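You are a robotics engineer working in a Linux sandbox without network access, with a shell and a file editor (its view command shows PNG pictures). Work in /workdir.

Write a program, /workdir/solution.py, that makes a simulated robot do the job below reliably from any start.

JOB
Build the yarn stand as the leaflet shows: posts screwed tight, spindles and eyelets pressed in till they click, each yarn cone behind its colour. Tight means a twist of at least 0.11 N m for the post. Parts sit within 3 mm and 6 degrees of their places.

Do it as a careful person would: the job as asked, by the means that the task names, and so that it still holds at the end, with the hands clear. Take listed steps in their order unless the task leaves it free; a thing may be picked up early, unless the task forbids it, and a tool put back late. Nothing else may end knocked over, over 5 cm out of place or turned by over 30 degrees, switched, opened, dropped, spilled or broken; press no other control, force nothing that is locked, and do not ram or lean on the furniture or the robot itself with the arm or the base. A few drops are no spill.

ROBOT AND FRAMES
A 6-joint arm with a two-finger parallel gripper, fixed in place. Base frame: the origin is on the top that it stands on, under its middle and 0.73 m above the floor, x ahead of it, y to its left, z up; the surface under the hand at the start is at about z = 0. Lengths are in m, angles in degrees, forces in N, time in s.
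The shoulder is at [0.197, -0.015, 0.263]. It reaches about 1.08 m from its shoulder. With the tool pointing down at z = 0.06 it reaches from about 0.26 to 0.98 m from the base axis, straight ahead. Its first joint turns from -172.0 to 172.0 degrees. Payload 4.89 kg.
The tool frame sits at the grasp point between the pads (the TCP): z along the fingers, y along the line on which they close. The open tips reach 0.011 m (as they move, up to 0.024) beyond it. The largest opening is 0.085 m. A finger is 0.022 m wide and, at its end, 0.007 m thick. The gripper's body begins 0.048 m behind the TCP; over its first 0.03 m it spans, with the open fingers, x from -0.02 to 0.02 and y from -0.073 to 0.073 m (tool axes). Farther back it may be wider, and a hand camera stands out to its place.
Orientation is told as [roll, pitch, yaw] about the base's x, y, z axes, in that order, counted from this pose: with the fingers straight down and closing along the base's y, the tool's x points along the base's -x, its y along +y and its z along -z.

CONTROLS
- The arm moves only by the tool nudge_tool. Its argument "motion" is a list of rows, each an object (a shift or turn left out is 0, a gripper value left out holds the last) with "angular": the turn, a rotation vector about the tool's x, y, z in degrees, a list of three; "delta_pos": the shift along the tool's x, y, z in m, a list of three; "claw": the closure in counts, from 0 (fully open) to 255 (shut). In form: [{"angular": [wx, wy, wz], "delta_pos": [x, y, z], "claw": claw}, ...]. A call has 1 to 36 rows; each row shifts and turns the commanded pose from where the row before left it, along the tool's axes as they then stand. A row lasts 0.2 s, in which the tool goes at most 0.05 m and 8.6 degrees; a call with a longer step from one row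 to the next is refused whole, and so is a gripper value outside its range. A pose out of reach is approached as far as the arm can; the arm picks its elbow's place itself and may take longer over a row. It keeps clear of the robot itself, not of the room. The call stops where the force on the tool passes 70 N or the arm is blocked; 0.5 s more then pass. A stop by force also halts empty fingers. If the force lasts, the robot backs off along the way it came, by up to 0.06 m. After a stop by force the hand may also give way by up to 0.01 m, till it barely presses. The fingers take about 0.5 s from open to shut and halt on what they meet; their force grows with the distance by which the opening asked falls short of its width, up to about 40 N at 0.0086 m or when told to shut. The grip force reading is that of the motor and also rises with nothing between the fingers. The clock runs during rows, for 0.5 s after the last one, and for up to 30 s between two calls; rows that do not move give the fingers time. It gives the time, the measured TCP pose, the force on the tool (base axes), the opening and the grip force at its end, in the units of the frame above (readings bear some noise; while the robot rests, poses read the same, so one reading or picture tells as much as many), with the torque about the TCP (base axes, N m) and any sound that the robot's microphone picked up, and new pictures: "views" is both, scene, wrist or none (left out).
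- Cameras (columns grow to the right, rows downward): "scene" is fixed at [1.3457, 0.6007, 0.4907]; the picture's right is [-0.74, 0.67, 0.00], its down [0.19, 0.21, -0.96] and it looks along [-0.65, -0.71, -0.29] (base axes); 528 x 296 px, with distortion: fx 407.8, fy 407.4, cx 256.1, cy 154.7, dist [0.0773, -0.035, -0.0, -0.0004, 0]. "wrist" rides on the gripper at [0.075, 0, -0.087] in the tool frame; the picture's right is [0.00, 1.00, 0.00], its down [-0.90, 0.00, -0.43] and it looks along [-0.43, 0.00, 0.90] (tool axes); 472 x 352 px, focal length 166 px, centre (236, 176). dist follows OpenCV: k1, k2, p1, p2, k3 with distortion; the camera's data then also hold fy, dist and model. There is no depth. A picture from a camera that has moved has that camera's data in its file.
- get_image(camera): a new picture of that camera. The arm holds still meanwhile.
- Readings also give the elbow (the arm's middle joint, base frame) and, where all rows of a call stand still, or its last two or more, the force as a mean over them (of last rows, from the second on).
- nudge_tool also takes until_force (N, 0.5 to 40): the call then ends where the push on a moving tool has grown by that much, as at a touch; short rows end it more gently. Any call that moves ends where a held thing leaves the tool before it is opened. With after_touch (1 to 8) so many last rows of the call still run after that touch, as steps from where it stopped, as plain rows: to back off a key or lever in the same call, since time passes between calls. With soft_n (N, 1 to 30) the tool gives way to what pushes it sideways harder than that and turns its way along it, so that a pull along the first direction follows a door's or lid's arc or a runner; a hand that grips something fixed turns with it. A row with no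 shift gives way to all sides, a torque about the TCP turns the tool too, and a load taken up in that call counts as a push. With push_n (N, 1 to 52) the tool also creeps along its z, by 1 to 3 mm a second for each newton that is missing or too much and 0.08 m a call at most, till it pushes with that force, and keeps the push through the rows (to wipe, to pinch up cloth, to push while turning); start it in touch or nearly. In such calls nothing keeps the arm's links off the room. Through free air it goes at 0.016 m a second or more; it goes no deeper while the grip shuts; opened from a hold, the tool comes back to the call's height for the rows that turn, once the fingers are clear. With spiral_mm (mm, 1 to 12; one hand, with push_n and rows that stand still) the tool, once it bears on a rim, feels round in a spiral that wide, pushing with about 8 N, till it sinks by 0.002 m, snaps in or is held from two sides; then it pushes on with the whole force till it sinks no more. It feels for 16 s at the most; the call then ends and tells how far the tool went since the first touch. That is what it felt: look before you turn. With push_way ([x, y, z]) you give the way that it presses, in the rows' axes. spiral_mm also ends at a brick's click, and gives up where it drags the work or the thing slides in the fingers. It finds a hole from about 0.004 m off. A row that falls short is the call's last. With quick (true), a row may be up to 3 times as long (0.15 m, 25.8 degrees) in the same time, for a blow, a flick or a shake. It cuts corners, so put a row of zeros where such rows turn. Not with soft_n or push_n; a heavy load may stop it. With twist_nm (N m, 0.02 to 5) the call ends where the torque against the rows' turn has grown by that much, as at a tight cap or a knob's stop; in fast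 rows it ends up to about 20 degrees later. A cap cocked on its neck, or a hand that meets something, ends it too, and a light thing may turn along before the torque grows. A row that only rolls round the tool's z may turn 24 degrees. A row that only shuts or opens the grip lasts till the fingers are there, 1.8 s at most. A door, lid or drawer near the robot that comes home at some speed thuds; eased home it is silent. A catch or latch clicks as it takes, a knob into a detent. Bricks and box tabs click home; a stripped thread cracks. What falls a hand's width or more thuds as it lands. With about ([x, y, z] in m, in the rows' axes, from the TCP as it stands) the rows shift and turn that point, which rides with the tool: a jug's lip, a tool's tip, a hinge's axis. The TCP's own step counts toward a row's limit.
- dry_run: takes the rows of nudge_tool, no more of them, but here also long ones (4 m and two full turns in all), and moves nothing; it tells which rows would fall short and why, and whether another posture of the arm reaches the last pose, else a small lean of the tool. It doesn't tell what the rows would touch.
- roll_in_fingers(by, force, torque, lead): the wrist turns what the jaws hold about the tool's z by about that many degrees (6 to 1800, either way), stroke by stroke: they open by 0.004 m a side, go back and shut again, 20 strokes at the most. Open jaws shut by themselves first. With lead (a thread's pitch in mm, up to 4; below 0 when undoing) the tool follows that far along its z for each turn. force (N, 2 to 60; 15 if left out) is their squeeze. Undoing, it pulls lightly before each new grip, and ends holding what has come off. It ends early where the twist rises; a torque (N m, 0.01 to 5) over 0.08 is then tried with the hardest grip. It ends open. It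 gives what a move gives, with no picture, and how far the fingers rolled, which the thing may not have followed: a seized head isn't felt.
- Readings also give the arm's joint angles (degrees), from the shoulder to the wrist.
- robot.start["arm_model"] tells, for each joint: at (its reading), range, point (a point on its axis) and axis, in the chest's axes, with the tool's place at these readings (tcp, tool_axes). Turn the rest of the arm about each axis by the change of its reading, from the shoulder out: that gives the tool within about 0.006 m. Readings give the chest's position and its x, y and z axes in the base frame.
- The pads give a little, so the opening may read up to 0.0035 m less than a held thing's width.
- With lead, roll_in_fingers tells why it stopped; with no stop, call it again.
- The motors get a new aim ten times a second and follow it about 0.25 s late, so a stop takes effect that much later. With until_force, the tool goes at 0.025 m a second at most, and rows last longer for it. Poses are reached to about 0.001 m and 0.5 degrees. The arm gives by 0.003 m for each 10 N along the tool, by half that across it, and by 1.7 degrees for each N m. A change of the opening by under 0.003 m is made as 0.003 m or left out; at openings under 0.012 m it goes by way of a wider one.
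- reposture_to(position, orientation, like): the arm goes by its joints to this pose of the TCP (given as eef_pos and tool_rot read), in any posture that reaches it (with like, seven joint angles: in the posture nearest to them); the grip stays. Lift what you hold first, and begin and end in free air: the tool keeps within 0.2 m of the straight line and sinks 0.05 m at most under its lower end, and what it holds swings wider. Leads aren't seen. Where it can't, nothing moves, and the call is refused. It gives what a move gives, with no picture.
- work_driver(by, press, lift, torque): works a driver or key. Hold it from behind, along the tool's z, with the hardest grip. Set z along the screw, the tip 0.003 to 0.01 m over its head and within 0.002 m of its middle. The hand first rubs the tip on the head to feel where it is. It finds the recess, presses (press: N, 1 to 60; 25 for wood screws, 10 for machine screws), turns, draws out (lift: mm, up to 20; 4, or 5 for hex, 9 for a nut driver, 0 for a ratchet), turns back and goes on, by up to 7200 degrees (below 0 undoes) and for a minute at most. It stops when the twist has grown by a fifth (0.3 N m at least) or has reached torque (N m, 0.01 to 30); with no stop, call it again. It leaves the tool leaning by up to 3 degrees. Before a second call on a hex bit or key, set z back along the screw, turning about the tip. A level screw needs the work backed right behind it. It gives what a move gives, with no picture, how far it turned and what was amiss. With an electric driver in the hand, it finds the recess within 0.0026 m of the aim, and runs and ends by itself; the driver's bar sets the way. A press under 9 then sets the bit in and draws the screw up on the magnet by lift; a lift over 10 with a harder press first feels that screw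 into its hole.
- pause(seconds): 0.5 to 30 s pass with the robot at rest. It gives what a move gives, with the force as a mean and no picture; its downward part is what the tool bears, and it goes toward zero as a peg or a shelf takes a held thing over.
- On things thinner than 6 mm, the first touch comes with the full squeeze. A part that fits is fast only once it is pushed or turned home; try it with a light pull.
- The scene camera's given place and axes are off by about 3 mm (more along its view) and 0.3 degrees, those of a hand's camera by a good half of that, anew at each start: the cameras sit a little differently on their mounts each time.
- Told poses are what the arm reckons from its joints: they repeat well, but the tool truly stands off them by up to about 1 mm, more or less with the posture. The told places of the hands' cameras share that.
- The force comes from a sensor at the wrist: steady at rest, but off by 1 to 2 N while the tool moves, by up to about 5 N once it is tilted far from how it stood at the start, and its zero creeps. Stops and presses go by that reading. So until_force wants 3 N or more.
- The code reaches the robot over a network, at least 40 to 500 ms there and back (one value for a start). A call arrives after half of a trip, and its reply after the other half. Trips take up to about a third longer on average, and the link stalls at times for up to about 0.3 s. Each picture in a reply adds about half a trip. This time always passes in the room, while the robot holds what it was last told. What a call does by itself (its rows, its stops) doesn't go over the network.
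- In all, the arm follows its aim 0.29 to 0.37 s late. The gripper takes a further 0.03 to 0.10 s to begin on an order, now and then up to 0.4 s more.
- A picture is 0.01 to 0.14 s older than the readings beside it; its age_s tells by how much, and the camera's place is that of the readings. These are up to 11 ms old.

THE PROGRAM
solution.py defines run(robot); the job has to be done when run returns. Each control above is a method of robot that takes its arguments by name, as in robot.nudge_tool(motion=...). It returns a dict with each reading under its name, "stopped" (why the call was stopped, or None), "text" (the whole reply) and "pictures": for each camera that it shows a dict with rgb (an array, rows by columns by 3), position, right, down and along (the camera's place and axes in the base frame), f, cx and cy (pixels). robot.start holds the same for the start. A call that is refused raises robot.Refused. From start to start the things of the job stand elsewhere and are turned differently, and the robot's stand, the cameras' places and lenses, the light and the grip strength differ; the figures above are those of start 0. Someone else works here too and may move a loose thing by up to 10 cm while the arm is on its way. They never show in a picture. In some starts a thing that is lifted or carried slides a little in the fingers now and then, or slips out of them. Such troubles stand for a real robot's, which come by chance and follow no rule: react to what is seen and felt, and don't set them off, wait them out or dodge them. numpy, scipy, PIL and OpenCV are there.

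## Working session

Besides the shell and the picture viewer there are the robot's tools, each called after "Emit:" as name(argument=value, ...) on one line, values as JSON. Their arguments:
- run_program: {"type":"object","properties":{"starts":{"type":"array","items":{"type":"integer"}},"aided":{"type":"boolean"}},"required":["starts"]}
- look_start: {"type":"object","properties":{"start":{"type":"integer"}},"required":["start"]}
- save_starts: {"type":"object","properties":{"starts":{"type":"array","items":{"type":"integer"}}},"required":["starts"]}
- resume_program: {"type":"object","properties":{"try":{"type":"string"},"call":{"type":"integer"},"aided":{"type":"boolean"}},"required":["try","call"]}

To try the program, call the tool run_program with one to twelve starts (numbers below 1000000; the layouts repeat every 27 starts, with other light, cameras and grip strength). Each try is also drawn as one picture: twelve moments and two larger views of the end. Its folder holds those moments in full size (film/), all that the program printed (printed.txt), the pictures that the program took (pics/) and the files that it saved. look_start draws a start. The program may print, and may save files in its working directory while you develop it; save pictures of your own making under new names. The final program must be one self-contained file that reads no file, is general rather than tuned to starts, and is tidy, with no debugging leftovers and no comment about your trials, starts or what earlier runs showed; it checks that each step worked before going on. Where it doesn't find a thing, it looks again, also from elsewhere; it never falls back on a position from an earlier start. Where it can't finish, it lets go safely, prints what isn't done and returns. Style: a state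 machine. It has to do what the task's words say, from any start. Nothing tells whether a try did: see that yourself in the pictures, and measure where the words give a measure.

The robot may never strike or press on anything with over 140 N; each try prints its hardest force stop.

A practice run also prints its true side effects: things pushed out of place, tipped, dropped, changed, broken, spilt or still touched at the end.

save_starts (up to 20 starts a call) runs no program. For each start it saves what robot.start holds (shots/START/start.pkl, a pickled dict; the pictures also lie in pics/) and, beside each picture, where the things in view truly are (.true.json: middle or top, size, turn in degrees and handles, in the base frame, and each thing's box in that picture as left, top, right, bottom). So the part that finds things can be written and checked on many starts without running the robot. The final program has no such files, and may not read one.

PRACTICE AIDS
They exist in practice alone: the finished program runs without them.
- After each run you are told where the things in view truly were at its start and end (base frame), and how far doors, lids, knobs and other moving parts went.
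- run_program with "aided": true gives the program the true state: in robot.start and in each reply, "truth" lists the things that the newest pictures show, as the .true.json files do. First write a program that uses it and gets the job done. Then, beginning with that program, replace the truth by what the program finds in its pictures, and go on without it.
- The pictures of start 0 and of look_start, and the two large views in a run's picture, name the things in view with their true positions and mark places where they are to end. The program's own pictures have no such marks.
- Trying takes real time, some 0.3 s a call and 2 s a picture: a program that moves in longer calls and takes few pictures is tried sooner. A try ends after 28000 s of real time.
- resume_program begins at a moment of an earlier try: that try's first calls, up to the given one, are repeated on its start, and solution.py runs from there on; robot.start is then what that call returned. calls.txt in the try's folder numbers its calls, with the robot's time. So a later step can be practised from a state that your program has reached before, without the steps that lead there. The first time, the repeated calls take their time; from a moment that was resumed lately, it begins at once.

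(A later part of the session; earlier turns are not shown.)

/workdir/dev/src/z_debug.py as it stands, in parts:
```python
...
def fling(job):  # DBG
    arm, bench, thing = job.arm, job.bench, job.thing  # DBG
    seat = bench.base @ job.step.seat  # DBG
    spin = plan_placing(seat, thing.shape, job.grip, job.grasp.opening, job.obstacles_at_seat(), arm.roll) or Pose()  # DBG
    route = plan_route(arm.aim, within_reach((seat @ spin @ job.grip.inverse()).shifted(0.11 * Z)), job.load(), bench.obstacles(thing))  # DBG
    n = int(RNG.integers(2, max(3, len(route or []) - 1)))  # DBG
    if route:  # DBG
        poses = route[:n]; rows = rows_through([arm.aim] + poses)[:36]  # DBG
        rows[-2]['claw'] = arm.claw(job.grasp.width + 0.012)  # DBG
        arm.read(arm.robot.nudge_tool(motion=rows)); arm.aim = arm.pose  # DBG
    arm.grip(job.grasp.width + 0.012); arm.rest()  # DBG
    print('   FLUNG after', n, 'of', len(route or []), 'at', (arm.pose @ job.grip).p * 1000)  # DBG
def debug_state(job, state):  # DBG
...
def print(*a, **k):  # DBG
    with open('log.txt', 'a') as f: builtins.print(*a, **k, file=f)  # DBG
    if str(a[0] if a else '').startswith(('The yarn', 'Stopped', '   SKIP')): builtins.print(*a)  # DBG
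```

Emit:
run_program(starts=[2,6,10,14,21,23,0,4,9,17,25,20], aided=true)

```text
start 2: the program ran to its end; ended at 684 s after 426 calls; force stops 0; side effects: none; picture: runs/016_start2/film.png
truly, at the start (base frame, m): cone holder middle [0.44, -0.047, 0.019], turned -45.0 degrees; yarn cone middle [0.915, -0.392, 0.051], turned -180.0 degrees; cone holder middle [0.478, -0.422, 0.027], turned 127.0 degrees; yarn cone middle [0.83, -0.292, 0.051], turned -180.0 degrees; cone holder middle [0.317, -0.343, 0.027], turned 173.0 degrees; yarn cone middle [0.83, -0.392, 0.051], turned -180.0 degrees; cone holder middle [0.344, -0.444, 0.027], turned -25.0 degrees; yarn cone middle [0.915, -0.292, 0.051], turned -180.0 degrees; guide bar middle [0.585, -0.207, 0.015], turned -180.0 degrees; post middle [0.74, -0.437, 0.095], turned -180.0 degrees; post middle [0.67, -0.437, 0.095], turned -180.0 degrees; cone spindle middle [0.345, -0.222, 0.057], turned -180.0 degrees; cone spindle middle [0.345, -0.292, 0.057], turned -180.0 degrees; cone spindle middle [0.285, -0.222, 0.057], turned -180.0 degrees; cone spindle middle [0.285, -0.292, 0.057], turned -180.0 degrees; eyelet middle [0.935, -0.21, 0.02], turned -180.0 degrees
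truly, at the end (base frame, m): cone holder middle [0.44, -0.047, 0.019], turned -45.0 degrees; yarn cone middle [0.887, -0.387, 0.051], turned -179.0 degrees; cone holder middle [0.466, -0.416, 0.027], turned 123.0 degrees; yarn cone middle [0.833, -0.285, 0.051], turned -176.0 degrees; cone holder middle [0.307, -0.293, 0.035], turned 155.0 degrees; yarn cone middle [0.827, -0.385, 0.051], turned -178.0 degrees; cone holder middle [0.53, -0.363, 0.049], turned -57.0 degrees; yarn cone middle [0.85, -0.234, 0.039], turned -137.0 degrees; guide bar middle [0.579, -0.201, 0.015], turned 180.0 degrees; post middle [0.609, -0.396, 0.036], turned -121.0 degrees; post middle [0.553, -0.447, 0.018], turned 55.0 degrees; cone spindle middle [0.581, -0.3, 0.036], turned -112.0 degrees; cone spindle middle [0.308, -0.234, 0.028], turned -104.0 degrees; cone spindle middle [0.279, -0.209, 0.057], turned 175.0 degrees; cone spindle middle [0.305, -0.219, 0.034], turned -86.0 degrees; eyelet middle [0.597, -0.273, 0.04], turned 4.0 degrees
The yarn stand is built.

start 6: the program ran to its end; ended at 602 s after 317 calls; force stops 0; side effects: ys cone2 was dropped, not set down; ys cone1 was dropped, not set down; ys bar was dropped, not set down; ys cone3 was dropped, not set down; picture: runs/016_start6/film.png
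truly, at the start (base frame, m): cone holder middle [0.452, -0.429, 0.027], turned 125.0 degrees; yarn cone middle [0.915, -0.392, 0.051], turned 180.0 degrees; cone holder middle [0.4, -0.155, 0.026], turned 6.0 degrees; yarn cone middle [0.83, -0.292, 0.051], turned 180.0 degrees; cone holder middle [0.168, -0.396, 0.019], turned -16.0 degrees; yarn cone middle [0.83, -0.392, 0.051], turned 180.0 degrees; cone holder middle [0.224, -0.281, 0.027], turned 21.0 degrees; yarn cone middle [0.915, -0.292, 0.051], turned 180.0 degrees; guide bar middle [0.706, -0.153, 0.012], turned 0.0 degrees; post middle [0.74, -0.437, 0.095], turned 180.0 degrees; post middle [0.67, -0.437, 0.095], turned 180.0 degrees; cone spindle middle [0.345, -0.222, 0.057], turned 180.0 degrees; cone spindle middle [0.345, -0.292, 0.057], turned 180.0 degrees; cone spindle middle [0.285, -0.222, 0.057], turned 180.0 degrees; cone spindle middle [0.285, -0.292, 0.057], turned 180.0 degrees; eyelet middle [0.935, -0.21, 0.02], turned 180.0 degrees
truly, at the end (base frame, m): cone holder middle [0.453, -0.429, 0.027], turned 116.0 degrees; yarn cone middle [0.886, -0.367, 0.051], turned 170.0 degrees; cone holder middle [0.399, -0.151, 0.024], turned 12.0 degrees; yarn cone middle [0.844, -0.263, 0.03], turned 108.0 degrees; cone holder middle [0.168, -0.396, 0.019], turned -16.0 degrees; yarn cone middle [0.769, -0.413, 0.03], turned 60.0 degrees; cone holder middle [0.224, -0.281, 0.027], turned 21.0 degrees; yarn cone middle [0.65, -0.313, 0.073], turned 166.0 degrees; guide bar middle [0.704, -0.113, 0.007], turned 1.0 degrees; post middle [0.597, -0.403, 0.018], turned -100.0 degrees; post middle [0.67, -0.437, 0.095], turned -173.0 degrees; cone spindle middle [0.345, -0.171, 0.016],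 turned -178.0 degrees; cone spindle middle [0.312, -0.442, 0.014], turned 93.0 degrees; cone spindle middle [0.286, -0.171, 0.016], turned 178.0 degrees; cone spindle middle [0.286, -0.341, 0.02], turned -177.0 degrees; eyelet middle [0.702, -0.284, 0.041], turned 38.0 degrees
The yarn stand is built.

start 10: the program ran to its end; ended at 934 s after 502 calls; force stops 0; side effects: none; picture: runs/016_start10/film.png
truly, at the start (base frame, m): cone holder middle [0.325, -0.098, 0.019], turned -117.0 degrees; yarn cone middle [0.865, -0.392, 0.051], turned -180.0 degrees; cone holder middle [0.119, -0.333, 0.019], turned 2.0 degrees; yarn cone middle [0.78, -0.292, 0.051], turned -180.0 degrees; cone holder middle [0.199, -0.347, 0.027], turned -141.0 degrees; yarn cone middle [0.78, -0.392, 0.051], turned -180.0 degrees; cone holder middle [0.292, -0.48, 0.027], turned -87.0 degrees; yarn cone middle [0.865, -0.292, 0.051], turned -180.0 degrees; guide bar middle [0.535, -0.207, 0.015], turned -180.0 degrees; post middle [0.69, -0.437, 0.095], turned -180.0 degrees; post middle [0.62, -0.437, 0.095], turned -180.0 degrees; cone spindle middle [0.295, -0.222, 0.057], turned -180.0 degrees; cone spindle middle [0.295, -0.292, 0.057], turned -180.0 degrees; cone spindle middle [0.235, -0.222, 0.057], turned -180.0 degrees; cone spindle middle [0.235, -0.292, 0.057], turned -180.0 degrees; eyelet middle [0.885, -0.21, 0.02], turned -180.0 degrees
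truly, at the end (base frame, m): cone holder middle [0.358, -0.143, 0.016], turned -57.0 degrees; yarn cone middle [0.864, -0.393, 0.051], turned 177.0 degrees; cone holder middle [0.119, -0.333, 0.019], turned 2.0 degrees; yarn cone middle [0.589, -0.291, 0.052], turned 51.0 degrees; cone holder middle [0.199, -0.347, 0.027], turned -141.0 degrees; yarn cone middle [0.784, -0.391, 0.051], turned -177.0 degrees; cone holder middle [0.396, -0.431, 0.027], turned -80.0 degrees; yarn cone middle [0.8, -0.271, 0.03], turned -90.0 degrees; guide bar middle [0.535, -0.207, 0.015], turned 180.0 degrees; post middle [0.755, -0.371, 0.038], turned -17.0 degrees; post middle [0.696, -0.404, 0.025], turned -42.0 degrees; cone spindle middle [0.253, -0.194, 0.021], turned -56.0 degrees; cone spindle middle [0.295, -0.292, 0.057], turned -164.0 degrees; cone spindle middle [0.235, -0.222, 0.057], turned 180.0 degrees; cone spindle middle [0.235, -0.292, 0.057], turned -179.0 degrees; eyelet middle [0.886, -0.21, 0.02], turned -179.0 degrees
   SKIPPED post at -168 mm from the middle of the base
The yarn stand is built.

start 14: the program ran to its end; ended at 570 s after 409 calls; force stops 1, the hardest at 70 N; side effects: ys bar was dropped, not set down; ys cone2 was dropped, not set down; ys cone1 was dropped, not set down; ys cone4 was dropped, not set down; picture: runs/016_start14/film.png
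truly, at the start (base frame, m): cone holder middle [0.312, -0.319, 0.027], turned 11.0 degrees; yarn cone middle [0.965, -0.342, 0.051], turned 180.0 degrees; cone holder middle [0.187, -0.381, 0.019], turned 171.0 degrees; yarn cone middle [0.88, -0.242, 0.051], turned 180.0 degrees; cone holder middle [0.339, -0.492, 0.019], turned -3.0 degrees; yarn cone middle [0.88, -0.342, 0.051], turned 180.0 degrees; cone holder middle [0.379, -0.125, 0.027], turned 165.0 degrees; yarn cone middle [0.965, -0.242, 0.051], turned 180.0 degrees; guide bar middle [0.635, -0.157, 0.015], turned 180.0 degrees; post middle [0.79, -0.387, 0.095], turned 180.0 degrees; post middle [0.72, -0.387, 0.095], turned 180.0 degrees; cone spindle middle [0.395, -0.172, 0.057], turned 180.0 degrees; cone spindle middle [0.395, -0.242, 0.057], turned 180.0 degrees; cone spindle middle [0.335, -0.172, 0.057], turned 180.0 degrees; cone spindle middle [0.335, -0.242, 0.057], turned 180.0 degrees; eyelet middle [0.985, -0.16, 0.02], turned 180.0 degrees
truly, at the end (base frame, m): cone holder middle [0.458, -0.304, 0.049], turned 33.0 degrees; yarn cone middle [0.871, -0.224, 0.031], turned 83.0 degrees; cone holder middle [0.187, -0.381, 0.019], turned 171.0 degrees; yarn cone middle [0.891, -0.297, 0.031], turned -100.0 degrees; cone holder middle [0.339, -0.492, 0.019], turned -3.0 degrees; yarn cone middle [0.88, -0.343, 0.051], turned 180.0 degrees; cone holder middle [0.353, -0.083, 0.016], turned 132.0 degrees; yarn cone middle [0.714, -0.262, 0.073], turned 162.0 degrees; guide bar middle [0.639, -0.188, 0.023], turned -178.0 degrees; post middle [0.541, -0.399, 0.018], turned 56.0 degrees; post middle [0.803, -0.293, 0.04], turned -25.0 degrees; cone spindle middle [0.429, -0.239,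 0.014], turned 17.0 degrees; cone spindle middle [0.365, -0.244, 0.055], turned -148.0 degrees; cone spindle middle [0.335, -0.172, 0.057], turned 170.0 degrees; cone spindle middle [0.33, -0.242, 0.057], turned 177.0 degrees; eyelet middle [0.874, -0.186, 0.018], turned -152.0 degrees
   SKIPPED spindle at -35 mm from the middle of the base
The yarn stand is built.

start 21: the program ran to its end; ended at 480 s after 323 calls; force stops 0; side effects: none; picture: runs/016_start21/film.png
truly, at the start (base frame, m): cone holder middle [0.375, -0.059, 0.019], turned -43.0 degrees; yarn cone middle [0.865, -0.342, 0.051], turned -180.0 degrees; cone holder middle [0.116, -0.406, 0.019], turned -63.0 degrees; yarn cone middle [0.78, -0.242, 0.051], turned -180.0 degrees; cone holder middle [0.372, -0.168, 0.027], turned 132.0 degrees; yarn cone middle [0.78, -0.342, 0.051], turned -180.0 degrees; cone holder middle [0.171, -0.229, 0.027], turned -101.0 degrees; yarn cone middle [0.865, -0.242, 0.051], turned -180.0 degrees; guide bar middle [0.642, -0.007, 0.007], turned -166.0 degrees; post middle [0.69, -0.387, 0.095], turned -180.0 degrees; post middle [0.62, -0.387, 0.095], turned -180.0 degrees; cone spindle middle [0.295, -0.172, 0.057], turned -180.0 degrees; cone spindle middle [0.295, -0.242, 0.057], turned -180.0 degrees; cone spindle middle [0.235, -0.172, 0.057], turned -180.0 degrees; cone spindle middle [0.235, -0.242, 0.057], turned -180.0 degrees; eyelet middle [0.885, -0.16, 0.02], turned -180.0 degrees
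truly, at the end (base frame, m): cone holder middle [0.507, -0.186, 0.027], turned -33.0 degrees; yarn cone middle [0.811, -0.278, 0.03], turned 144.0 degrees; cone holder middle [0.116, -0.406, 0.019], turned -63.0 degrees; yarn cone middle [0.753, -0.209, 0.032], turned -146.0 degrees; cone holder middle [0.559, -0.227, 0.049], turned 102.0 degrees; yarn cone middle [0.617, -0.302, 0.073], turned 175.0 degrees; cone holder middle [0.171, -0.229, 0.027], turned -101.0 degrees; yarn cone middle [0.866, -0.242, 0.051], turned 175.0 degrees; guide bar middle [0.577, -0.177, 0.046], turned -168.0 degrees; post middle [0.691, -0.387, 0.095], turned 167.0 degrees; post middle [0.62, -0.387, 0.095], turned 176.0 degrees; cone spindle middle [0.303, -0.073, 0.009], turned 175.0 degrees; cone spindle middle [0.295, -0.242, 0.057], turned -160.0 degrees; cone spindle middle [0.235, -0.172, 0.057], turned -162.0 degrees; cone spindle middle [0.235, -0.242, 0.057], turned -156.0 degrees; eyelet middle [0.884, -0.16, 0.02], turned 158.0 degrees
The yarn stand is built.

start 23: the program ran to its end; ended at 877 s after 519 calls; force stops 0; side effects: none; picture: runs/016_start23/film.png
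truly, at the start (base frame, m): yarn cone middle [0.815, -0.392, 0.051], turned -180.0 degrees; cone holder middle [0.396, -0.43, 0.027], turned -124.0 degrees; yarn cone middle [0.73, -0.292, 0.051], turned -180.0 degrees; cone holder middle [0.169, -0.421, 0.027], turned -80.0 degrees; yarn cone middle [0.73, -0.392, 0.051], turned -180.0 degrees; yarn cone middle [0.815, -0.292, 0.051], turned -180.0 degrees; guide bar middle [0.485, -0.207, 0.015], turned -180.0 degrees; post middle [0.64, -0.437, 0.095], turned -180.0 degrees; post middle [0.57, -0.437, 0.095], turned -180.0 degrees; cone spindle middle [0.245, -0.222, 0.057], turned -180.0 degrees; cone spindle middle [0.245, -0.292, 0.057], turned -180.0 degrees; cone spindle middle [0.185, -0.222, 0.057], turned -180.0 degrees; cone spindle middle [0.185, -0.292, 0.057], turned -180.0 degrees; eyelet middle [0.835, -0.21, 0.02], turned -180.0 degrees; eyelet middle [0.795, -0.21, 0.02], turned 180.0 degrees; eyelet middle [0.755, -0.21, 0.02], turned 180.0 degrees
truly, at the end (base frame, m): cone holder middle [0.23, -0.561, 0.019], turned -29.0 degrees; yarn cone middle [0.815, -0.392, 0.051], turned -180.0 degrees; cone holder middle [0.393, -0.433, 0.027], turned -123.0 degrees; yarn cone middle [0.73, -0.292, 0.051], turned 180.0 degrees; cone holder middle [0.169, -0.421, 0.027], turned -80.0 degrees; yarn cone middle [0.73, -0.392, 0.051], turned -180.0 degrees; cone holder middle [0.213, -0.643, 0.019], turned -171.0 degrees; yarn cone middle [0.815, -0.292, 0.051], turned -180.0 degrees; guide bar middle [0.485, -0.208, 0.015], turned 180.0 degrees; post middle [0.383, -0.391, 0.018], turned -99.0 degrees; post middle [0.661, -0.366, 0.04], turned -32.0 degrees; cone spindle middle [0.245, -0.222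, 0.057], turned -180.0 degrees; cone spindle middle [0.245, -0.292, 0.057], turned -180.0 degrees; cone spindle middle [0.185, -0.222, 0.057], turned -180.0 degrees; cone spindle middle [0.185, -0.292, 0.057], turned -180.0 degrees; eyelet middle [0.787, -0.262, 0.018], turned -139.0 degrees
   SKIPPED spindle at +105 mm from the middle of the base
   SKIPPED spindle at -105 mm from the middle of the base
   SKIPPED spindle at +35 mm from the middle of the base
   SKIPPED spindle at -35 mm from the middle of the base
The yarn stand is built.

start 0: the program ran to its end; ended at 811 s after 551 calls; force stops 0; side effects: none; picture: runs/016_start0/film.png
truly, at the start (base frame, m): cone holder middle [0.254, -0.407, 0.027], turned -146.0 degrees; yarn cone middle [0.865, -0.392, 0.051], turned -180.0 degrees; cone holder middle [0.058, -0.396, 0.019], turned 51.0 degrees; yarn cone middle [0.78, -0.292, 0.051], turned -180.0 degrees; cone holder middle [0.259, -0.544, 0.019], turned 170.0 degrees; yarn cone middle [0.78, -0.392, 0.051], turned -180.0 degrees; cone holder middle [0.176, -0.277, 0.027], turned 94.0 degrees; yarn cone middle [0.865, -0.292, 0.051], turned -180.0 degrees; guide bar middle [0.535, -0.207, 0.015], turned -180.0 degrees; post middle [0.69, -0.437, 0.095], turned -180.0 degrees; post middle [0.62, -0.437, 0.095], turned -180.0 degrees; cone spindle middle [0.295, -0.222, 0.057], turned -180.0 degrees; cone spindle middle [0.295, -0.292, 0.057], turned -180.0 degrees; cone spindle middle [0.235, -0.222, 0.057], turned -180.0 degrees; cone spindle middle [0.235, -0.292, 0.057], turned -180.0 degrees; eyelet middle [0.885, -0.21, 0.02], turned -180.0 degrees
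truly, at the end (base frame, m): cone holder middle [0.647, -0.329, 0.049], turned -107.0 degrees; yarn cone middle [0.646, -0.329, 0.081], turned -170.0 degrees; cone holder middle [0.508, -0.329, 0.049], turned 112.0 degrees; yarn cone middle [0.576, -0.328, 0.081], turned -170.0 degrees; cone holder middle [0.437, -0.329, 0.049], turned 48.0 degrees; yarn cone middle [0.507, -0.329, 0.081], turned 176.0 degrees; cone holder middle [0.577, -0.329, 0.049], turned 154.0 degrees; yarn cone middle [0.437, -0.329, 0.081], turned 120.0 degrees; guide bar middle [0.543, -0.33, 0.177], turned -180.0 degrees; post middle [0.374, -0.33, 0.105], turned 158.0 degrees; post middle [0.71, -0.329, 0.105], turned -163.0 degrees; eyelet middle [0.438, -0.33, 0.185], turned 152.0 degrees; eyelet middle [0.508, -0.33, 0.185], turned 180.0 degrees; eyelet middle [0.578, -0.33, 0.185], turned 180.0 degrees; eyelet middle [0.648, -0.329, 0.185], turned 180.0 degrees; stand base middle [0.542, -0.317, 0.019], turned -180.0 degrees
The yarn stand is built.

start 4: the program ran to its end; ended at 1086 s after 769 calls; force stops 0; side effects: none; picture: runs/016_start4/film.png
truly, at the start (base frame, m): cone holder middle [0.492, -0.135, 0.024], turned -81.0 degrees; yarn cone middle [0.723, -0.712, 0.051], turned 135.0 degrees; cone holder middle [0.145, -0.45, 0.019], turned -161.0 degrees; yarn cone middle [0.734, -0.581, 0.051], turned 135.0 degrees; cone holder middle [0.346, -0.395, 0.027], turned -63.0 degrees; yarn cone middle [0.663, -0.652, 0.051], turned 135.0 degrees; cone holder middle [0.303, -0.162, 0.027], turned -11.0 degrees; yarn cone middle [0.794, -0.641, 0.051], turned 135.0 degrees; guide bar middle [0.633, -0.342, 0.015], turned 133.0 degrees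; post middle [0.568, -0.62, 0.095], turned 135.0 degrees; post middle [0.518, -0.571, 0.095], turned 135.0 degrees; cone spindle middle [0.441, -0.189, 0.057], turned 135.0 degrees; cone spindle middle [0.391, -0.238, 0.057], turned 135.0 degrees; cone spindle middle [0.398, -0.146, 0.057], turned 135.0 degrees; cone spindle middle [0.349, -0.196, 0.057], turned 135.0 degrees; eyelet middle [0.866, -0.598, 0.02], turned 135.0 degrees
truly, at the end (base frame, m): cone holder middle [0.469, -0.368, 0.049], turned -118.0 degrees; yarn cone middle [0.617, -0.516, 0.081], turned 134.0 degrees; cone holder middle [0.518, -0.417, 0.049], turned 89.0 degrees; yarn cone middle [0.568, -0.466, 0.081], turned 95.0 degrees; cone holder middle [0.617, -0.516, 0.049], turned -61.0 degrees; yarn cone middle [0.519, -0.416, 0.081], turned 140.0 degrees; cone holder middle [0.568, -0.466, 0.049], turned -6.0 degrees; yarn cone middle [0.47, -0.368, 0.081], turned -70.0 degrees; guide bar middle [0.544, -0.442, 0.177], turned 135.0 degrees; post middle [0.424, -0.323, 0.105], turned 144.0 degrees; post middle [0.662, -0.561, 0.105], turned 143.0 degrees; eyelet middle [0.47, -0.368, 0.185], turned -158.0 degrees; eyelet middle [0.519, -0.417, 0.185], turned 39.0 degrees; eyelet middle [0.568, -0.467, 0.185], turned 128.0 degrees; eyelet middle [0.618, -0.516, 0.185], turned 128.0 degrees; stand base middle [0.551, -0.433, 0.019], turned 135.0 degrees
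The yarn stand is built.

start 9: the program ran to its end; ended at 1072 s after 795 calls; force stops 0; side effects: none; picture: runs/016_start9/film.png
truly, at the start (base frame, m): cone holder middle [0.286, -0.381, 0.027], turned -164.0 degrees; yarn cone middle [0.865, -0.342, 0.051], turned -180.0 degrees; cone holder middle [0.102, -0.246, 0.019], turned 67.0 degrees; yarn cone middle [0.78, -0.242, 0.051], turned -180.0 degrees; cone holder middle [0.564, -0.406, 0.027], turned 6.0 degrees; yarn cone middle [0.78, -0.342, 0.051], turned -180.0 degrees; cone holder middle [0.24, -0.491, 0.019], turned -97.0 degrees; yarn cone middle [0.865, -0.242, 0.051], turned -180.0 degrees; guide bar middle [0.513, -0.143, 0.015], turned -12.0 degrees; post middle [0.69, -0.387, 0.095], turned -180.0 degrees; post middle [0.62, -0.387, 0.095], turned -180.0 degrees; cone spindle middle [0.295, -0.172, 0.057], turned -180.0 degrees; cone spindle middle [0.295, -0.242, 0.057], turned -180.0 degrees; cone spindle middle [0.235, -0.172, 0.057], turned -180.0 degrees; cone spindle middle [0.235, -0.242, 0.057], turned -180.0 degrees; eyelet middle [0.885, -0.16, 0.02], turned -180.0 degrees
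truly, at the end (base frame, m): cone holder middle [0.434, -0.28, 0.049], turned -119.0 degrees; yarn cone middle [0.642, -0.281, 0.081], turned -170.0 degrees; cone holder middle [0.503, -0.281, 0.049], turned 136.0 degrees; yarn cone middle [0.572, -0.28, 0.081], turned -170.0 degrees; cone holder middle [0.643, -0.281, 0.049], turned -28.0 degrees; yarn cone middle [0.502, -0.281, 0.081], turned 170.0 degrees; cone holder middle [0.573, -0.281, 0.049], turned -63.0 degrees; yarn cone middle [0.433, -0.279, 0.081], turned 120.0 degrees; guide bar middle [0.538, -0.281, 0.177], turned 0.0 degrees; post middle [0.371, -0.281, 0.105], turned 166.0 degrees; post middle [0.707, -0.281, 0.105], turned -163.0 degrees; eyelet middle [0.433, -0.281, 0.185], turned -158.0 degrees; eyelet middle [0.503, -0.281, 0.185], turned 159.0 degrees; eyelet middle [0.573, -0.281, 0.185], turned 180.0 degrees; eyelet middle [0.643, -0.281, 0.185], turned 180.0 degrees; stand base middle [0.539, -0.269, 0.019], turned -180.0 degrees
The yarn stand is built.

start 17: the program ran to its end; ended at 1021 s after 638 calls; force stops 0; side effects: none; picture: runs/016_start17/film.png
truly, at the start (base frame, m): cone holder middle [0.665, 0.03, 0.027], turned 125.0 degrees; yarn cone middle [0.853, 0.299, 0.051], turned -135.0 degrees; cone holder middle [0.274, -0.129, 0.023], turned 106.0 degrees; yarn cone middle [0.723, 0.31, 0.051], turned -135.0 degrees; cone holder middle [0.578, -0.292, 0.019], turned 42.0 degrees; yarn cone middle [0.793, 0.239, 0.051], turned -135.0 degrees; cone holder middle [0.357, -0.321, 0.019], turned 80.0 degrees; yarn cone middle [0.783, 0.37, 0.051], turned -135.0 degrees; guide bar middle [0.289, 0.171, 0.007], turned -153.0 degrees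; post middle [0.762, 0.144, 0.095], turned -135.0 degrees; post middle [0.712, 0.094, 0.095], turned -135.0 degrees; cone spindle middle [0.33, 0.016, 0.057], turned -135.0 degrees; cone spindle middle [0.38, -0.033, 0.057], turned -135.0 degrees; cone spindle middle [0.288, -0.026, 0.057], turned -135.0 degrees; cone spindle middle [0.337, -0.076, 0.057], turned -135.0 degrees; eyelet middle [0.739, 0.442, 0.02], turned -135.0 degrees
truly, at the end (base frame, m): cone holder middle [0.665, 0.03, 0.027], turned 125.0 degrees; yarn cone middle [0.854, 0.299, 0.051], turned -135.0 degrees; cone holder middle [0.274, -0.129, 0.023], turned 106.0 degrees; yarn cone middle [0.723, 0.31, 0.051], turned -135.0 degrees; cone holder middle [0.578, -0.292, 0.019], turned 42.0 degrees; yarn cone middle [0.793, 0.239, 0.051], turned -135.0 degrees; cone holder middle [0.357, -0.321, 0.019], turned 80.0 degrees; yarn cone middle [0.783, 0.37, 0.051], turned -135.0 degrees; guide bar middle [0.58, 0.112, 0.177], turned -135.0 degrees; post middle [0.462, -0.007, 0.105], turned -165.0 degrees; post middle [0.699, 0.232, 0.105], turned -112.0 degrees; cone spindle middle [0.33, 0.016, 0.057], turned -135.0 degrees; cone spindle middle [0.38, -0.033, 0.057], turned -135.0 degrees; cone spindle middle [0.288, -0.026, 0.057], turned -135.0 degrees; cone spindle middle [0.337, -0.076, 0.057], turned -135.0 degrees; eyelet middle [0.506, 0.037, 0.185], turned -179.0 degrees
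   SKIPPED spindle at +105 mm from the middle of the base
   SKIPPED spindle at -105 mm from the middle of the base
   SKIPPED spindle at +35 mm from the middle of the base
   SKIPPED spindle at -35 mm from the middle of the base
The yarn stand is built.

start 25: the program ran to its end; ended at 1008 s after 588 calls; force stops 0; side effects: none; picture: runs/016_start25/film.png
truly, at the start (base frame, m): cone holder middle [0.32, -0.366, 0.027], turned 176.0 degrees; yarn cone middle [0.965, -0.392, 0.051], turned -180.0 degrees; cone holder middle [0.209, -0.321, 0.019], turned 29.0 degrees; yarn cone middle [0.88, -0.292, 0.051], turned -180.0 degrees; cone holder middle [0.209, -0.411, 0.019], turned 76.0 degrees; yarn cone middle [0.88, -0.392, 0.051], turned -180.0 degrees; cone holder middle [0.354, -0.581, 0.019], turned -119.0 degrees; yarn cone middle [0.965, -0.292, 0.051], turned -180.0 degrees; guide bar middle [0.602, -0.23, 0.015], turned 180.0 degrees; post middle [0.79, -0.437, 0.095], turned -180.0 degrees; post middle [0.72, -0.437, 0.095], turned -180.0 degrees; cone spindle middle [0.395, -0.222, 0.057], turned -180.0 degrees; cone spindle middle [0.395, -0.292, 0.057], turned -180.0 degrees; cone spindle middle [0.335, -0.222, 0.057], turned -180.0 degrees; cone spindle middle [0.335, -0.292, 0.057], turned -180.0 degrees; eyelet middle [0.985, -0.21, 0.02], turned -180.0 degrees
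truly, at the end (base frame, m): cone holder middle [0.746, -0.331, 0.049], turned -154.0 degrees; yarn cone middle [0.745, -0.331, 0.081], turned 180.0 degrees; cone holder middle [0.676, -0.331, 0.049], turned 69.0 degrees; yarn cone middle [0.677, -0.331, 0.081], turned -170.0 degrees; cone holder middle [0.606, -0.331, 0.049], turned 105.0 degrees; yarn cone middle [0.607, -0.331, 0.081], turned 170.0 degrees; cone holder middle [0.536, -0.331, 0.049], turned 122.0 degrees; yarn cone middle [0.536, -0.331, 0.081], turned -30.0 degrees; guide bar middle [0.64, -0.331, 0.177], turned -180.0 degrees; post middle [0.473, -0.331, 0.105], turned 176.0 degrees; post middle [0.809, -0.33, 0.105], turned -163.0 degrees; eyelet middle [0.535, -0.331, 0.185], turned 130.0 degrees; eyelet middle [0.605, -0.331, 0.185], turned -180.0 degrees; eyelet middle [0.675, -0.331, 0.185], turned -179.0 degrees; eyelet middle [0.745, -0.331, 0.185], turned -180.0 degrees; stand base middle [0.641, -0.319, 0.019], turned -180.0 degrees
The yarn stand is built.

start 20: the program ran to its end; ended at 1129 s after 707 calls; force stops 0; side effects: none; picture: runs/016_start20/film.png
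truly, at the start (base frame, m): cone holder middle [0.276, -0.619, 0.019], turned 48.0 degrees; yarn cone middle [0.915, -0.392, 0.051], turned -180.0 degrees; cone holder middle [0.2, -0.345, 0.023], turned 105.0 degrees; yarn cone middle [0.83, -0.292, 0.051], turned -180.0 degrees; cone holder middle [0.279, -0.439, 0.027], turned -170.0 degrees; yarn cone middle [0.83, -0.392, 0.051], turned -180.0 degrees; cone holder middle [0.475, -0.455, 0.027], turned -89.0 degrees; yarn cone middle [0.915, -0.292, 0.051], turned -180.0 degrees; guide bar middle [0.585, -0.207, 0.015], turned -180.0 degrees; post middle [0.74, -0.437, 0.095], turned -180.0 degrees; post middle [0.67, -0.437, 0.095], turned -180.0 degrees; cone spindle middle [0.345, -0.222, 0.057], turned -180.0 degrees; cone spindle middle [0.345, -0.292, 0.057], turned -180.0 degrees; cone spindle middle [0.285, -0.222, 0.057], turned -180.0 degrees; cone spindle middle [0.285, -0.292, 0.057], turned -180.0 degrees; eyelet middle [0.935, -0.21, 0.02], turned -180.0 degrees
truly, at the end (base frame, m): cone holder middle [0.485, -0.33, 0.049], turned -22.0 degrees; yarn cone middle [0.696, -0.331, 0.081], turned -156.0 degrees; cone holder middle [0.233, -0.346, 0.02], turned 88.0 degrees; yarn cone middle [0.623, -0.33, 0.081], turned -170.0 degrees; cone holder middle [0.695, -0.33, 0.049], turned -119.0 degrees; yarn cone middle [0.83, -0.393, 0.051], turned 180.0 degrees; cone holder middle [0.625, -0.33, 0.049], turned -27.0 degrees; yarn cone middle [0.484, -0.329, 0.081], turned 140.0 degrees; guide bar middle [0.589, -0.33, 0.177], turned -180.0 degrees; post middle [0.422, -0.33, 0.105], turned 172.0 degrees; post middle [0.758, -0.33, 0.105], turned -161.0 degrees; cone spindle middle [0.555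, -0.33, 0.065], turned -140.0 degrees; eyelet middle [0.554, -0.331, 0.185], turned -180.0 degrees; eyelet middle [0.484, -0.331, 0.185], turned -111.0 degrees; eyelet middle [0.624, -0.33, 0.185], turned 180.0 degrees; eyelet middle [0.694, -0.33, 0.185], turned -180.0 degrees
   SKIPPED cone holder at -35 mm from the middle of the base
The yarn stand is built.
```

```bash
cd /workdir; cp -r dev/src dev/src_016; grep -m1 -A16 "FIND spindle" runs/016_start17/log.txt | cut -c1-220; echo; grep -m1 -A10 "FIND spindle" runs/016_start23/log.txt | cut -c1-220; echo; grep -m1 -A34 "FIND cone holder at -35" runs/016_start20/log.txt | cut -c1-200; grep -c . runs/016_*/log.txt; grep TROUBLE runs/016_start{0,4,9,25,20}/log.txt | cut -c1-150
```

```text
 260.1 FIND spindle at +105 mm from the middle of the base
   grasp value 0.0231 tilt 0 op 0.032 roll -94 span 0.553
   route 2+2 rows of 9, room 0.034 ends 0.012
   route 2+2 rows of 9, room 0.034 ends 0.012
   #20 refit spindle q 0.19 [-0.51 -2.48 -0.01  0.    0.    0.  ]  
   found spindle 0.59(0.682 0.230) 0.58(0.744 0.031) 0.57(0.763 0.047) 0.24(0.766 0.139) 0.23(0.704 0.094)
   grasp value 0.0026 tilt 0 op 0.032 roll 31 span 0.575
   route 1+2 rows of 17, room 0.035 ends 0.012
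   route 1+2 rows of 17, room 0.035 ends 0.012
   #21 refit spindle q 0.61 [-3.04 -0.86  0.    0.    0.    0.  ]  
 272.9 TAKE 
   #22 refit spindle q 0.37 [-1.01 -0.5  -0.01  0.    0.    0.  ]  
   grasp miss [-0.35  1.47  1.11]
   #23 refit spindle q 0.39 [-1.09 -0.74  0.    0.    0.    0.  ]  
   grasp miss [-0.15 -0.73  0.81]
   gripped 0.0000 of 0.0120 30.3 [-0.27  0.44  0.11] [-0.05  0.    0.02]
   TROUBLE the fingers did not close on the spindle

 174.7 FIND spindle at +105 mm from the middle of the base
   grasp value -0.0008 tilt 23 op 0.032 roll -39 span 0.714
   route 3+2 rows of 12, room 0.035 ends 0.012
   route 3+2 rows of 12, room 0.035 ends 0.012
   #27 refit spindle q 0.00 [0. 0. 0. 0. 0. 0.]  
   found spindle 0.63(0.509 -0.449) 0.37(0.543 -0.457) 0.36(0.561 -0.454) 0.35(0.573 -0.421) 0.23(0.599 -0.453)
   grasp value 0.0188 tilt 7 op 0.032 roll -18 span 0.491
   route 2+2 rows of 18, room 0.035 ends 0.012
   route 2+2 rows of 18, room 0.035 ends 0.012
   #28 refit spindle q 0.09 [-1.85 -0.57 -0.    0.    0.    0.  ]  
   found spindle 0.40(0.568 -0.420) 0.39(0.647 -0.422) 0.37(0.554 -0.505) 0.37(0.572 -0.509) 0.32(0.620 -0.417)

 556.9 FIND cone holder at -35 mm from the middle of the base
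   grasp value 0.0239 tilt 16 op 0.043 roll 3 span 0.346
   route 4+5 rows of 19, room 0.030 ends 0.012
   route 4+5 rows of 19, room 0.030 ends 0.012
   #68 refit cone holder q 0.39 [ 4.06 -2.32 -2.3   5.62 -4.49 -0.  ] err [-0.4  -6.54  4.8 ]
   found cone holder 0.37(0.232 -0.340)
   route 4+1 rows of 8, room 0.040 ends 0.012
   found cone holder 0.38(0.234 -0.362)
   route 1+1 rows of 17, room 0.038 ends 0.012
   route 1+1 rows of 6, room 0.040 ends 0.012
   route 1+1 rows of 7, room 0.040 ends 0.012
   route 1+1 rows of 5, room 0.040 ends 0.012
   found cone holder 0.71(0.482 -0.322) 0.69(0.691 -0.329) 0.67(0.623 -0.328) 0.46(0.227 -0.348)
   grasp value 0.0239 tilt 9 op 0.043 roll 13 span 0.280
   route 1+5 rows of 5, room 0.040 ends 0.012
   route 1+5 rows of 5, room 0.040 ends 0.012
   #74 refit cone holder q 0.40 [ 1.62  1.17 -0.81 11.72 -1.62  0.  ] err [-1.61 -4.07  3.63]
   found cone holder 0.39(0.230 -0.351)
   route 4+1 rows of 6, room 0.040 ends 0.012
   found cone holder 0.40(0.230 -0.341)
   route 1+1 rows of 9, room 0.040 ends 0.012
   route 1+1 rows of 13, room 0.040 ends 0.012
   route 1+1 rows of 7, room 0.040 ends 0.012
   route 1+1 rows of 8, room 0.040 ends 0.012
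   found cone holder 0.75(0.693 -0.327) 0.72(0.622 -0.328) 0.60(0.502 -0.344) 0.51(0.234 -0.342)
   grasp value 0.0235 tilt 26 op 0.043 roll 7 span 0.297
   route 1+5 rows of 19, room 0.037 ends 0.012
   route 1+5 rows of 19, room 0.037 ends 0.012
   #80 refit cone holder q 0.35 [  2.16  -5.73  -1.62 -16.5   -2.19  -0.  ] err [-4.05 -0.66  3.98]
   found cone holder 0.36(0.232 -0.340)
   route 5+1 rows of 11, room 0.039 ends 0.012
   found cone holder 0.40(0.233 -0.362)
   route 1+1 rows of 17, room 0.040 ends 0.012
   route 1+1 rows of 17, room 0.040 ends 0.012
   route 1+1 rows of 10, room 0.040 ends 0.012
runs/016_start0/log.txt:637
runs/016_start10/log.txt:566
runs/016_start14/log.txt:412
runs/016_start17/log.txt:630
runs/016_start2/log.txt:439
runs/016_start20/log.txt:785
runs/016_start21/log.txt:321
runs/016_start23/log.txt:501
runs/016_start25/log.txt:668
runs/016_start4/log.txt:836
runs/016_start6/log.txt:321
runs/016_start9/log.txt:854
runs/016_start4/log.txt:   TROUBLE the guide bar slipped out of the fingers
runs/016_start9/log.txt:   TROUBLE the eyelet does not go in
runs/016_start20/log.txt:   TROUBLE the cone holder slipped out of the fingers
runs/016_start20/log.txt:   TROUBLE the cone holder slipped out of the fingers
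runs/016_start20/log.txt:   TROUBLE no loose cone holder was found within reach
runs/016_start20/log.txt:   TROUBLE no loose cone holder was found within reach
runs/016_start20/log.txt:   TROUBLE the eyelet slipped out of the fingers
```

```bash
cd /workdir; for s in 2 6 10 14 21 23; do echo == $s; grep -E "FLUNG|LANDED" runs/016_start$s/log.txt | paste - - | sed -E 's/ +/ /g; s/FLUNG after//; s/LANDED//' | cut -c1-130; done
```

```text
== 2
  10 of 12 at [ 715.22 -308.57 259.35]	  eyelet None
  8 of 13 at [ 756.49 -261.11 195.07]	  eyelet None
  6 of 15 at [ 857.17 -221.98 145.7 ]	  eyelet None
  14 of 17 at [ 566.59 -306.98 256.35]	  eyelet ([0.041, 0.031, 0.04], 4.0, 180)
  12 of 15 at [ 617.45 -305.25 128.1 ]	  cone spindle ([-0.024, 0.001, 0.036], -112.0, 90)
  3 of 11 at [ 284.86 -290.8 108.08]	  cone spindle ([-0.012, 0.007, 0.058], -57.0, 11)
  3 of 15 at [ 279.35 -208.01 107.34]	  cone spindle ([0.001, 0.0, 0.057], 177.0, 0)
  7 of 11 at [ 424.75 -298.76 127.65]	  cone spindle ([-0.116, 0.07, 0.028], -107.0, 90)
  2 of 13 at [ 887.51 -367.04 87.07]	  yarn cone ([-0.001, -0.02, 0.051], -180.0, 0)
  4 of 11 at [ 832.02 -285.75 126.77]	  yarn cone ([0.002, 0.001, 0.051], -178.0, 0)
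  5 of 13 at [ 827.56 -385.46 127.31]	  yarn cone ([-0.001, 0.0, 0.051], -178.0, 0)
  6 of 16 at [ 847.96 -286.79 129.51]	  yarn cone ([0.003, 0.053, 0.039], -137.0, 84)
  13 of 16 at [ 615.86 -344.42 137.72]	  cone holder ([-0.084, -0.018, 0.049], -55.0, 0)
  7 of 14 at [ 377.68 -298.65 130.81]	  cone holder ([-0.071, 0.006, 0.035], 155.0, 29)
  4 of 9 at [ 731.13 -430.96 127.44]	  post ([0.0, -0.0, 0.095], -172.0, 0)
  8 of 14 at [ 614.36 -392.64 128.83]	  post ([-0.005, -0.004, 0.036], -121.0, 85)
  4 of 11 at [ 577.28 -200.57 141.46]	  guide bar ([0.002, -0.0, 0.015], 180.0, 0)
== 6
  8 of 12 at [ 754.8 -270.21 206.12]	  eyelet None
  8 of 13 at [ 756. -260.98 195.17]	  eyelet None
  12 of 15 at [ 630.14 -302.44 250.47]	  eyelet None
  12 of 17 at [ 648.8 -286.36 227.73]	  eyelet ([0.053, 0.002, 0.041], 38.0, 90)
  7 of 14 at [ 433.12 -301.22 127.82]	  cone spindle ([-0.121, -0.141, 0.014], 93.0, 90)
  4 of 10 at [ 345.1 -222.27 127.52]	  cone spindle ([-0.0, 0.051, 0.016], -178.0, 104)
  6 of 14 at [ 326.87 -296.63 127.72]	  cone spindle ([-0.042, -0.044, 0.02], -179.0, 99)
  6 of 13 at [ 322.76 -237.77 127.8 ]	  cone spindle ([-0.037, 0.067, 0.016], 178.0, 104)
  8 of 12 at [ 815.04 -355.86 136.08]	  yarn cone ([0.071, -0.011, 0.051], 170.0, 0)
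  8 of 11 at [ 707.22 -313.68 140.62]	  yarn cone ([0.137, 0.051, 0.03], 108.0, 96)
  7 of 13 at [ 751. -373.64 133.55]	  yarn cone ([0.018, -0.039, 0.03], 60.0, 96)
  13 of 16 at [ 567.04 -322.04 144.18]	  yarn cone ([0.083, 0.008, 0.073], 166.0, 0)
  10 of 12 at [ 452.19 -428.9 127.52]	  cone holder ([0.001, -0.0, 0.027], 116.0, 0)
  3 of 13 at [ 399.93 -161.31 129.93]	  cone holder ([-0.001, 0.003, 0.024], 12.0, 18)
  5 of 10 at [ 669.9 -437.96 126.78]	  post ([0.0, 0.002, 0.095], -174.0, 0)
  8 of 14 at [ 619.69 -395.94 128.72]	  post ([-0.023, -0.007, 0.018], -100.0, 90)
  7 of 12 at [ 666.36 -209.31 205.14]	  guide bar ([0.038, 0.098, 0.007], 1.0, 180)
== 10
  7 of 12 at [ 724.66 -249.31 180.61]	  eyelet ([0.16, 0.039, 0.02], 180.0, 0)
  6 of 13 at [ 771.86 -227.75 150.4 ]	  eyelet None
  7 of 15 at [ 769.24 -236.09 162.83]	  eyelet None
  6 of 14 at [ 701.71 -249.35 147.1 ]	  eyelet None
  5 of 14 at [ 294.86 -291.64 128.21]	  cone spindle ([0.0, -0.0, 0.057], -159.0, 0)
  7 of 10 at [ 364.83 -275.4 127.67]	  cone spindle ([-0.13, -0.017, 0.057], 180.0, 0)
  3 of 13 at [ 294.7 -292.43 107.32]	  cone spindle ([-0.042, 0.097, 0.022], -43.0, 101)
  6 of 13 at [ 273.25 -297.46 128.25]	  cone spindle None
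  5 of 12 at [ 864.98 -392.43 127.62]	  yarn cone ([-0.001, 0.0, 0.051], 174.0, 0)
  12 of 14 at [ 600.52 -325.13 146.08]	  yarn cone ([-0.011, 0.034, 0.052], 51.0, 96)
  7 of 13 at [ 701.22 -374.21 133.19]	  yarn cone ([0.082, -0.017, 0.051], -179.0, 0)
  5 of 16 at [ 864.76 -291.14 127.25]	  yarn cone ([-0.065, 0.02, 0.03], -90.0, 96)
  10 of 15 at [ 478.96 -396.37 134.75]	  cone holder ([-0.083, -0.035, 0.027], -80.0, 0)
  9 of 19 at [ 402.69 -170.09 140.09]	  cone holder ([-0.044, 0.027, 0.016], -57.0, 111)
  7 of 9 at [ 701.25 -364.79 129.93]	  post ([0.054, -0.006, 0.038], -17.0, 83)
== 14
  8 of 12 at [ 804.02 -220.34 206.51]	  eyelet None
  7 of 13 at [ 838.57 -194.54 172.5 ]	  eyelet None
  10 of 15 at [ 755.06 -225.91 215.91]	  eyelet None
  10 of 17 at [ 778.72 -212.89 199.68]	  eyelet ([0.087, 0.026, 0.018], -152.0, 0)
  7 of 14 at [ 482.49 -250.38 128.18]	  cone spindle ([-0.116, 0.007, 0.055], -147.0, 42)
  8 of 10 at [ 499.03 -251.71 127.79]	  cone spindle ([-0.07, 0.013, 0.014], 17.0, 90)
  4 of 14 at [ 334.56 -171.52 127.95]	  cone spindle ([0.0, -0.0, 0.057], 170.0, 0)
  10 of 12 at [ 780.23 -286.47 144.32]	  yarn cone ([0.064, 0.026, 0.046], -148.0, 68)
  10 of 15 at [ 766.63 -258.86 139.22]	  yarn cone ([0.104, 0.035, 0.031], 84.0, 96)
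  13 of 16 at [ 616.42 -270.84 144.64]	  yarn cone ([0.098, 0.009, 0.073], 162.0, 0)
  9 of 15 at [ 540.57 -193.43 133.18]	  cone holder ([-0.188, 0.11, 0.016], 132.0, 111)
  11 of 15 at [ 553.66 -291.86 136.24]	  cone holder ([-0.096, -0.012, 0.049], 33.0, 0)
  8 of 10 at [ 784.9 -306.05 130.07]	  post ([0.018, 0.013, 0.04], -25.0, 90)
  10 of 13 at [ 556.71 -303.62 129.46]	  post ([-0.016, -0.095, 0.018], 56.0, 90)
  9 of 11 at [ 638.09 -254.4 263.35]	  guide bar ([0.001, 0.066, 0.023], -178.0, 40)
== 21
  10 of 12 at [ 665.56 -260.19 258.44]	  eyelet None
  4 of 13 at [ 805.06 -160.82 127.52]	  eyelet None
  10 of 15 at [ 657.06 -226.88 214.6 ]	  eyelet None
  6 of 17 at [ 844.34 -170.89 142.51]	  eyelet ([0.04, 0.011, 0.02], 158.0, 0)
  6 of 14 at [ 339.64 -246.76 128.43]	  cone spindle ([-0.045, 0.005, 0.057], -160.0, 0)
  4 of 10 at [ 295.75 -171.96 128.06]	  cone spindle ([0.007, 0.099, 0.009], 175.0, 94)
  5 of 14 at [ 234.91 -243.19 128.55]	  cone spindle ([-0.0, 0.001, 0.057], -156.0, 0)
  4 of 13 at [ 235.8 -173.47 127.63]	  cone spindle ([-0.001, 0.002, 0.057], -162.0, 0)
  9 of 12 at [ 718.87 -300.43 141.42]	  yarn cone ([0.095, 0.021, 0.03], 137.0, 96)
  6 of 11 at [ 739.35 -249.66 131.1 ]	  yarn cone ([0.009, 0.043, 0.041], -140.0, 78)
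  11 of 13 at [ 544.82 -288.29 145.65]	  yarn cone ([0.072, -0.014, 0.073], 175.0, 0)
  5 of 16 at [ 867.43 -242.4 127.37]	  yarn cone ([-0.001, 0.0, 0.051], 175.0, 0)
  11 of 13 at [ 615.77 -261.71 138.43]	  cone holder ([-0.057, 0.035, 0.049], 102.0, 0)
  11 of 13 at [ 547.24 -248.49 140.22]	  cone holder ([-0.04, 0.062, 0.027], -33.0, 0)
  3 of 10 at [ 619.56 -387.53 107.88]	  post ([0.0, 0.001, 0.095], 176.0, 0)
  4 of 14 at [ 691.43 -387.9 127.66]	  post ([-0.0, 0.001, 0.095], 167.0, 0)
  12 of 14 at [ 553.28 -245.87 276.18]	  guide bar ([0.024, 0.069, 0.046], -168.0, 7)
== 23
  6 of 12 at [ 694.63 -229.92 154.21]	  eyelet None
  11 of 13 at [ 557.76 -311.41 263.06]	  eyelet ([0.055, 0.066, 0.018], -160.0, 180)
  10 of 15 at [ 606.3 -276.3 215.06]	  eyelet ([0.081, 0.042, 0.017], -111.0, 63)
  8 of 17 at [ 711.95 -242.62 170.49]	  eyelet ([0.075, -0.019, 0.018], -139.0, 180)
  8 of 10 at [ 636.08 -355.89 128.81]	  post ([0.025, -0.01, 0.04], -32.0, 89)
  11 of 14 at [ 401.16 -356.93 130.05]	  post ([-0.018, -0.034, 0.018], -99.0, 90)
  4 of 11 at [ 484.13 -206.9 141.98]	  guide bar ([0.001, -0.001, 0.015], 180.0, 0)
```

```bash
cd /workdir; for s in 17 23 0; do grep -m6 "found" runs/016_start$s/log.txt | cut -c1-150; done; grep "found spindle" runs/016_start17/log.txt | sed -n '2,12p' | cut -c1-150;  grep -m2 "found spindle" runs/015_start17/log.txt; python - <<'E'
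import cv2,glob,numpy as np
ims=[]
for s in (17,23):
    fs=sorted(glob.glob(f'/workdir/runs/016_start{s}/pics/*_wrist.png')); print(len(fs))
    ims.append(np.hstack([cv2.imread(f) for f in (fs[1],fs[4],fs[5])]))
cv2.imwrite('/workdir/dev/v.png',np.vstack(ims))
E
```

```text
   found post 0.82(0.712 0.094) 0.74(0.762 0.144) 0.47(0.743 0.129)
   found spindle 0.85(0.380 -0.033) 0.85(0.337 -0.075) 0.81(0.287 -0.026) 0.81(0.717 0.092) 0.80(0.330 0.016)
   found cone holder 0.86(0.665 0.030) 0.82(0.277 -0.126) 0.81(0.357 -0.321) 0.77(0.578 -0.292)
   found yarn cone 0.88(0.722 0.311) 0.87(0.793 0.240) 0.79(0.783 0.371) 0.77(0.854 0.300) 0.47(0.776 0.056)
   found guide bar 0.90(0.288 0.171) 0.76(0.226 0.140)
   found eyelet 0.79(0.710 0.415) 0.77(0.653 0.358) 0.74(0.682 0.386) 0.68(0.738 0.443) 0.00(0.785 0.040)
   found post 0.80(0.641 -0.438) 0.79(0.570 -0.437) 0.50(0.580 -0.459)
   found spindle 0.80(0.246 -0.291) 0.80(0.646 -0.437) 0.78(0.245 -0.222) 0.78(0.186 -0.292) 0.78(0.185 -0.222)
   found cone holder 0.82(0.396 -0.430) 0.81(0.170 -0.421) 0.74(0.231 -0.561) 0.70(0.214 -0.644)
   found yarn cone 0.76(0.731 -0.292) 0.75(0.731 -0.392) 0.73(0.816 -0.392) 0.72(0.816 -0.292) 0.41(0.590 -0.509)
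   found guide bar 0.91(0.485 -0.207) 0.69(0.416 -0.207)
   found eyelet 0.75(0.716 -0.210) 0.70(0.796 -0.210) 0.69(0.756 -0.210) 0.58(0.835 -0.210) 0.50(0.835 -0.417)
   found post 0.81(0.621 -0.438) 0.74(0.692 -0.438) 0.24(0.293 -0.239)
   found spindle 0.84(0.296 -0.292) 0.79(0.296 -0.222) 0.79(0.236 -0.292) 0.76(0.237 -0.222) 0.55(0.690 -0.444)
   found cone holder 0.85(0.255 -0.407) 0.79(0.177 -0.277) 0.72(0.260 -0.545) 0.70(0.059 -0.397)
   found yarn cone 0.80(0.782 -0.394) 0.77(0.782 -0.293) 0.74(0.867 -0.394) 0.73(0.868 -0.293) 0.40(0.645 -0.502)
   found guide bar 0.90(0.537 -0.208) 0.68(0.607 -0.208)
   found eyelet 0.70(0.807 -0.211) 0.69(0.847 -0.211) 0.67(0.766 -0.211) 0.59(0.887 -0.211) 0.41(0.885 -0.185)
   found spindle 0.59(0.682 0.230) 0.58(0.744 0.031) 0.57(0.763 0.047) 0.24(0.766 0.139) 0.23(0.704 0.094)
   found spindle 0.87(0.379 -0.032) 0.86(0.330 0.017) 0.84(0.337 -0.075) 0.83(0.287 -0.026) 0.60(0.781 0.043)
125
122
```

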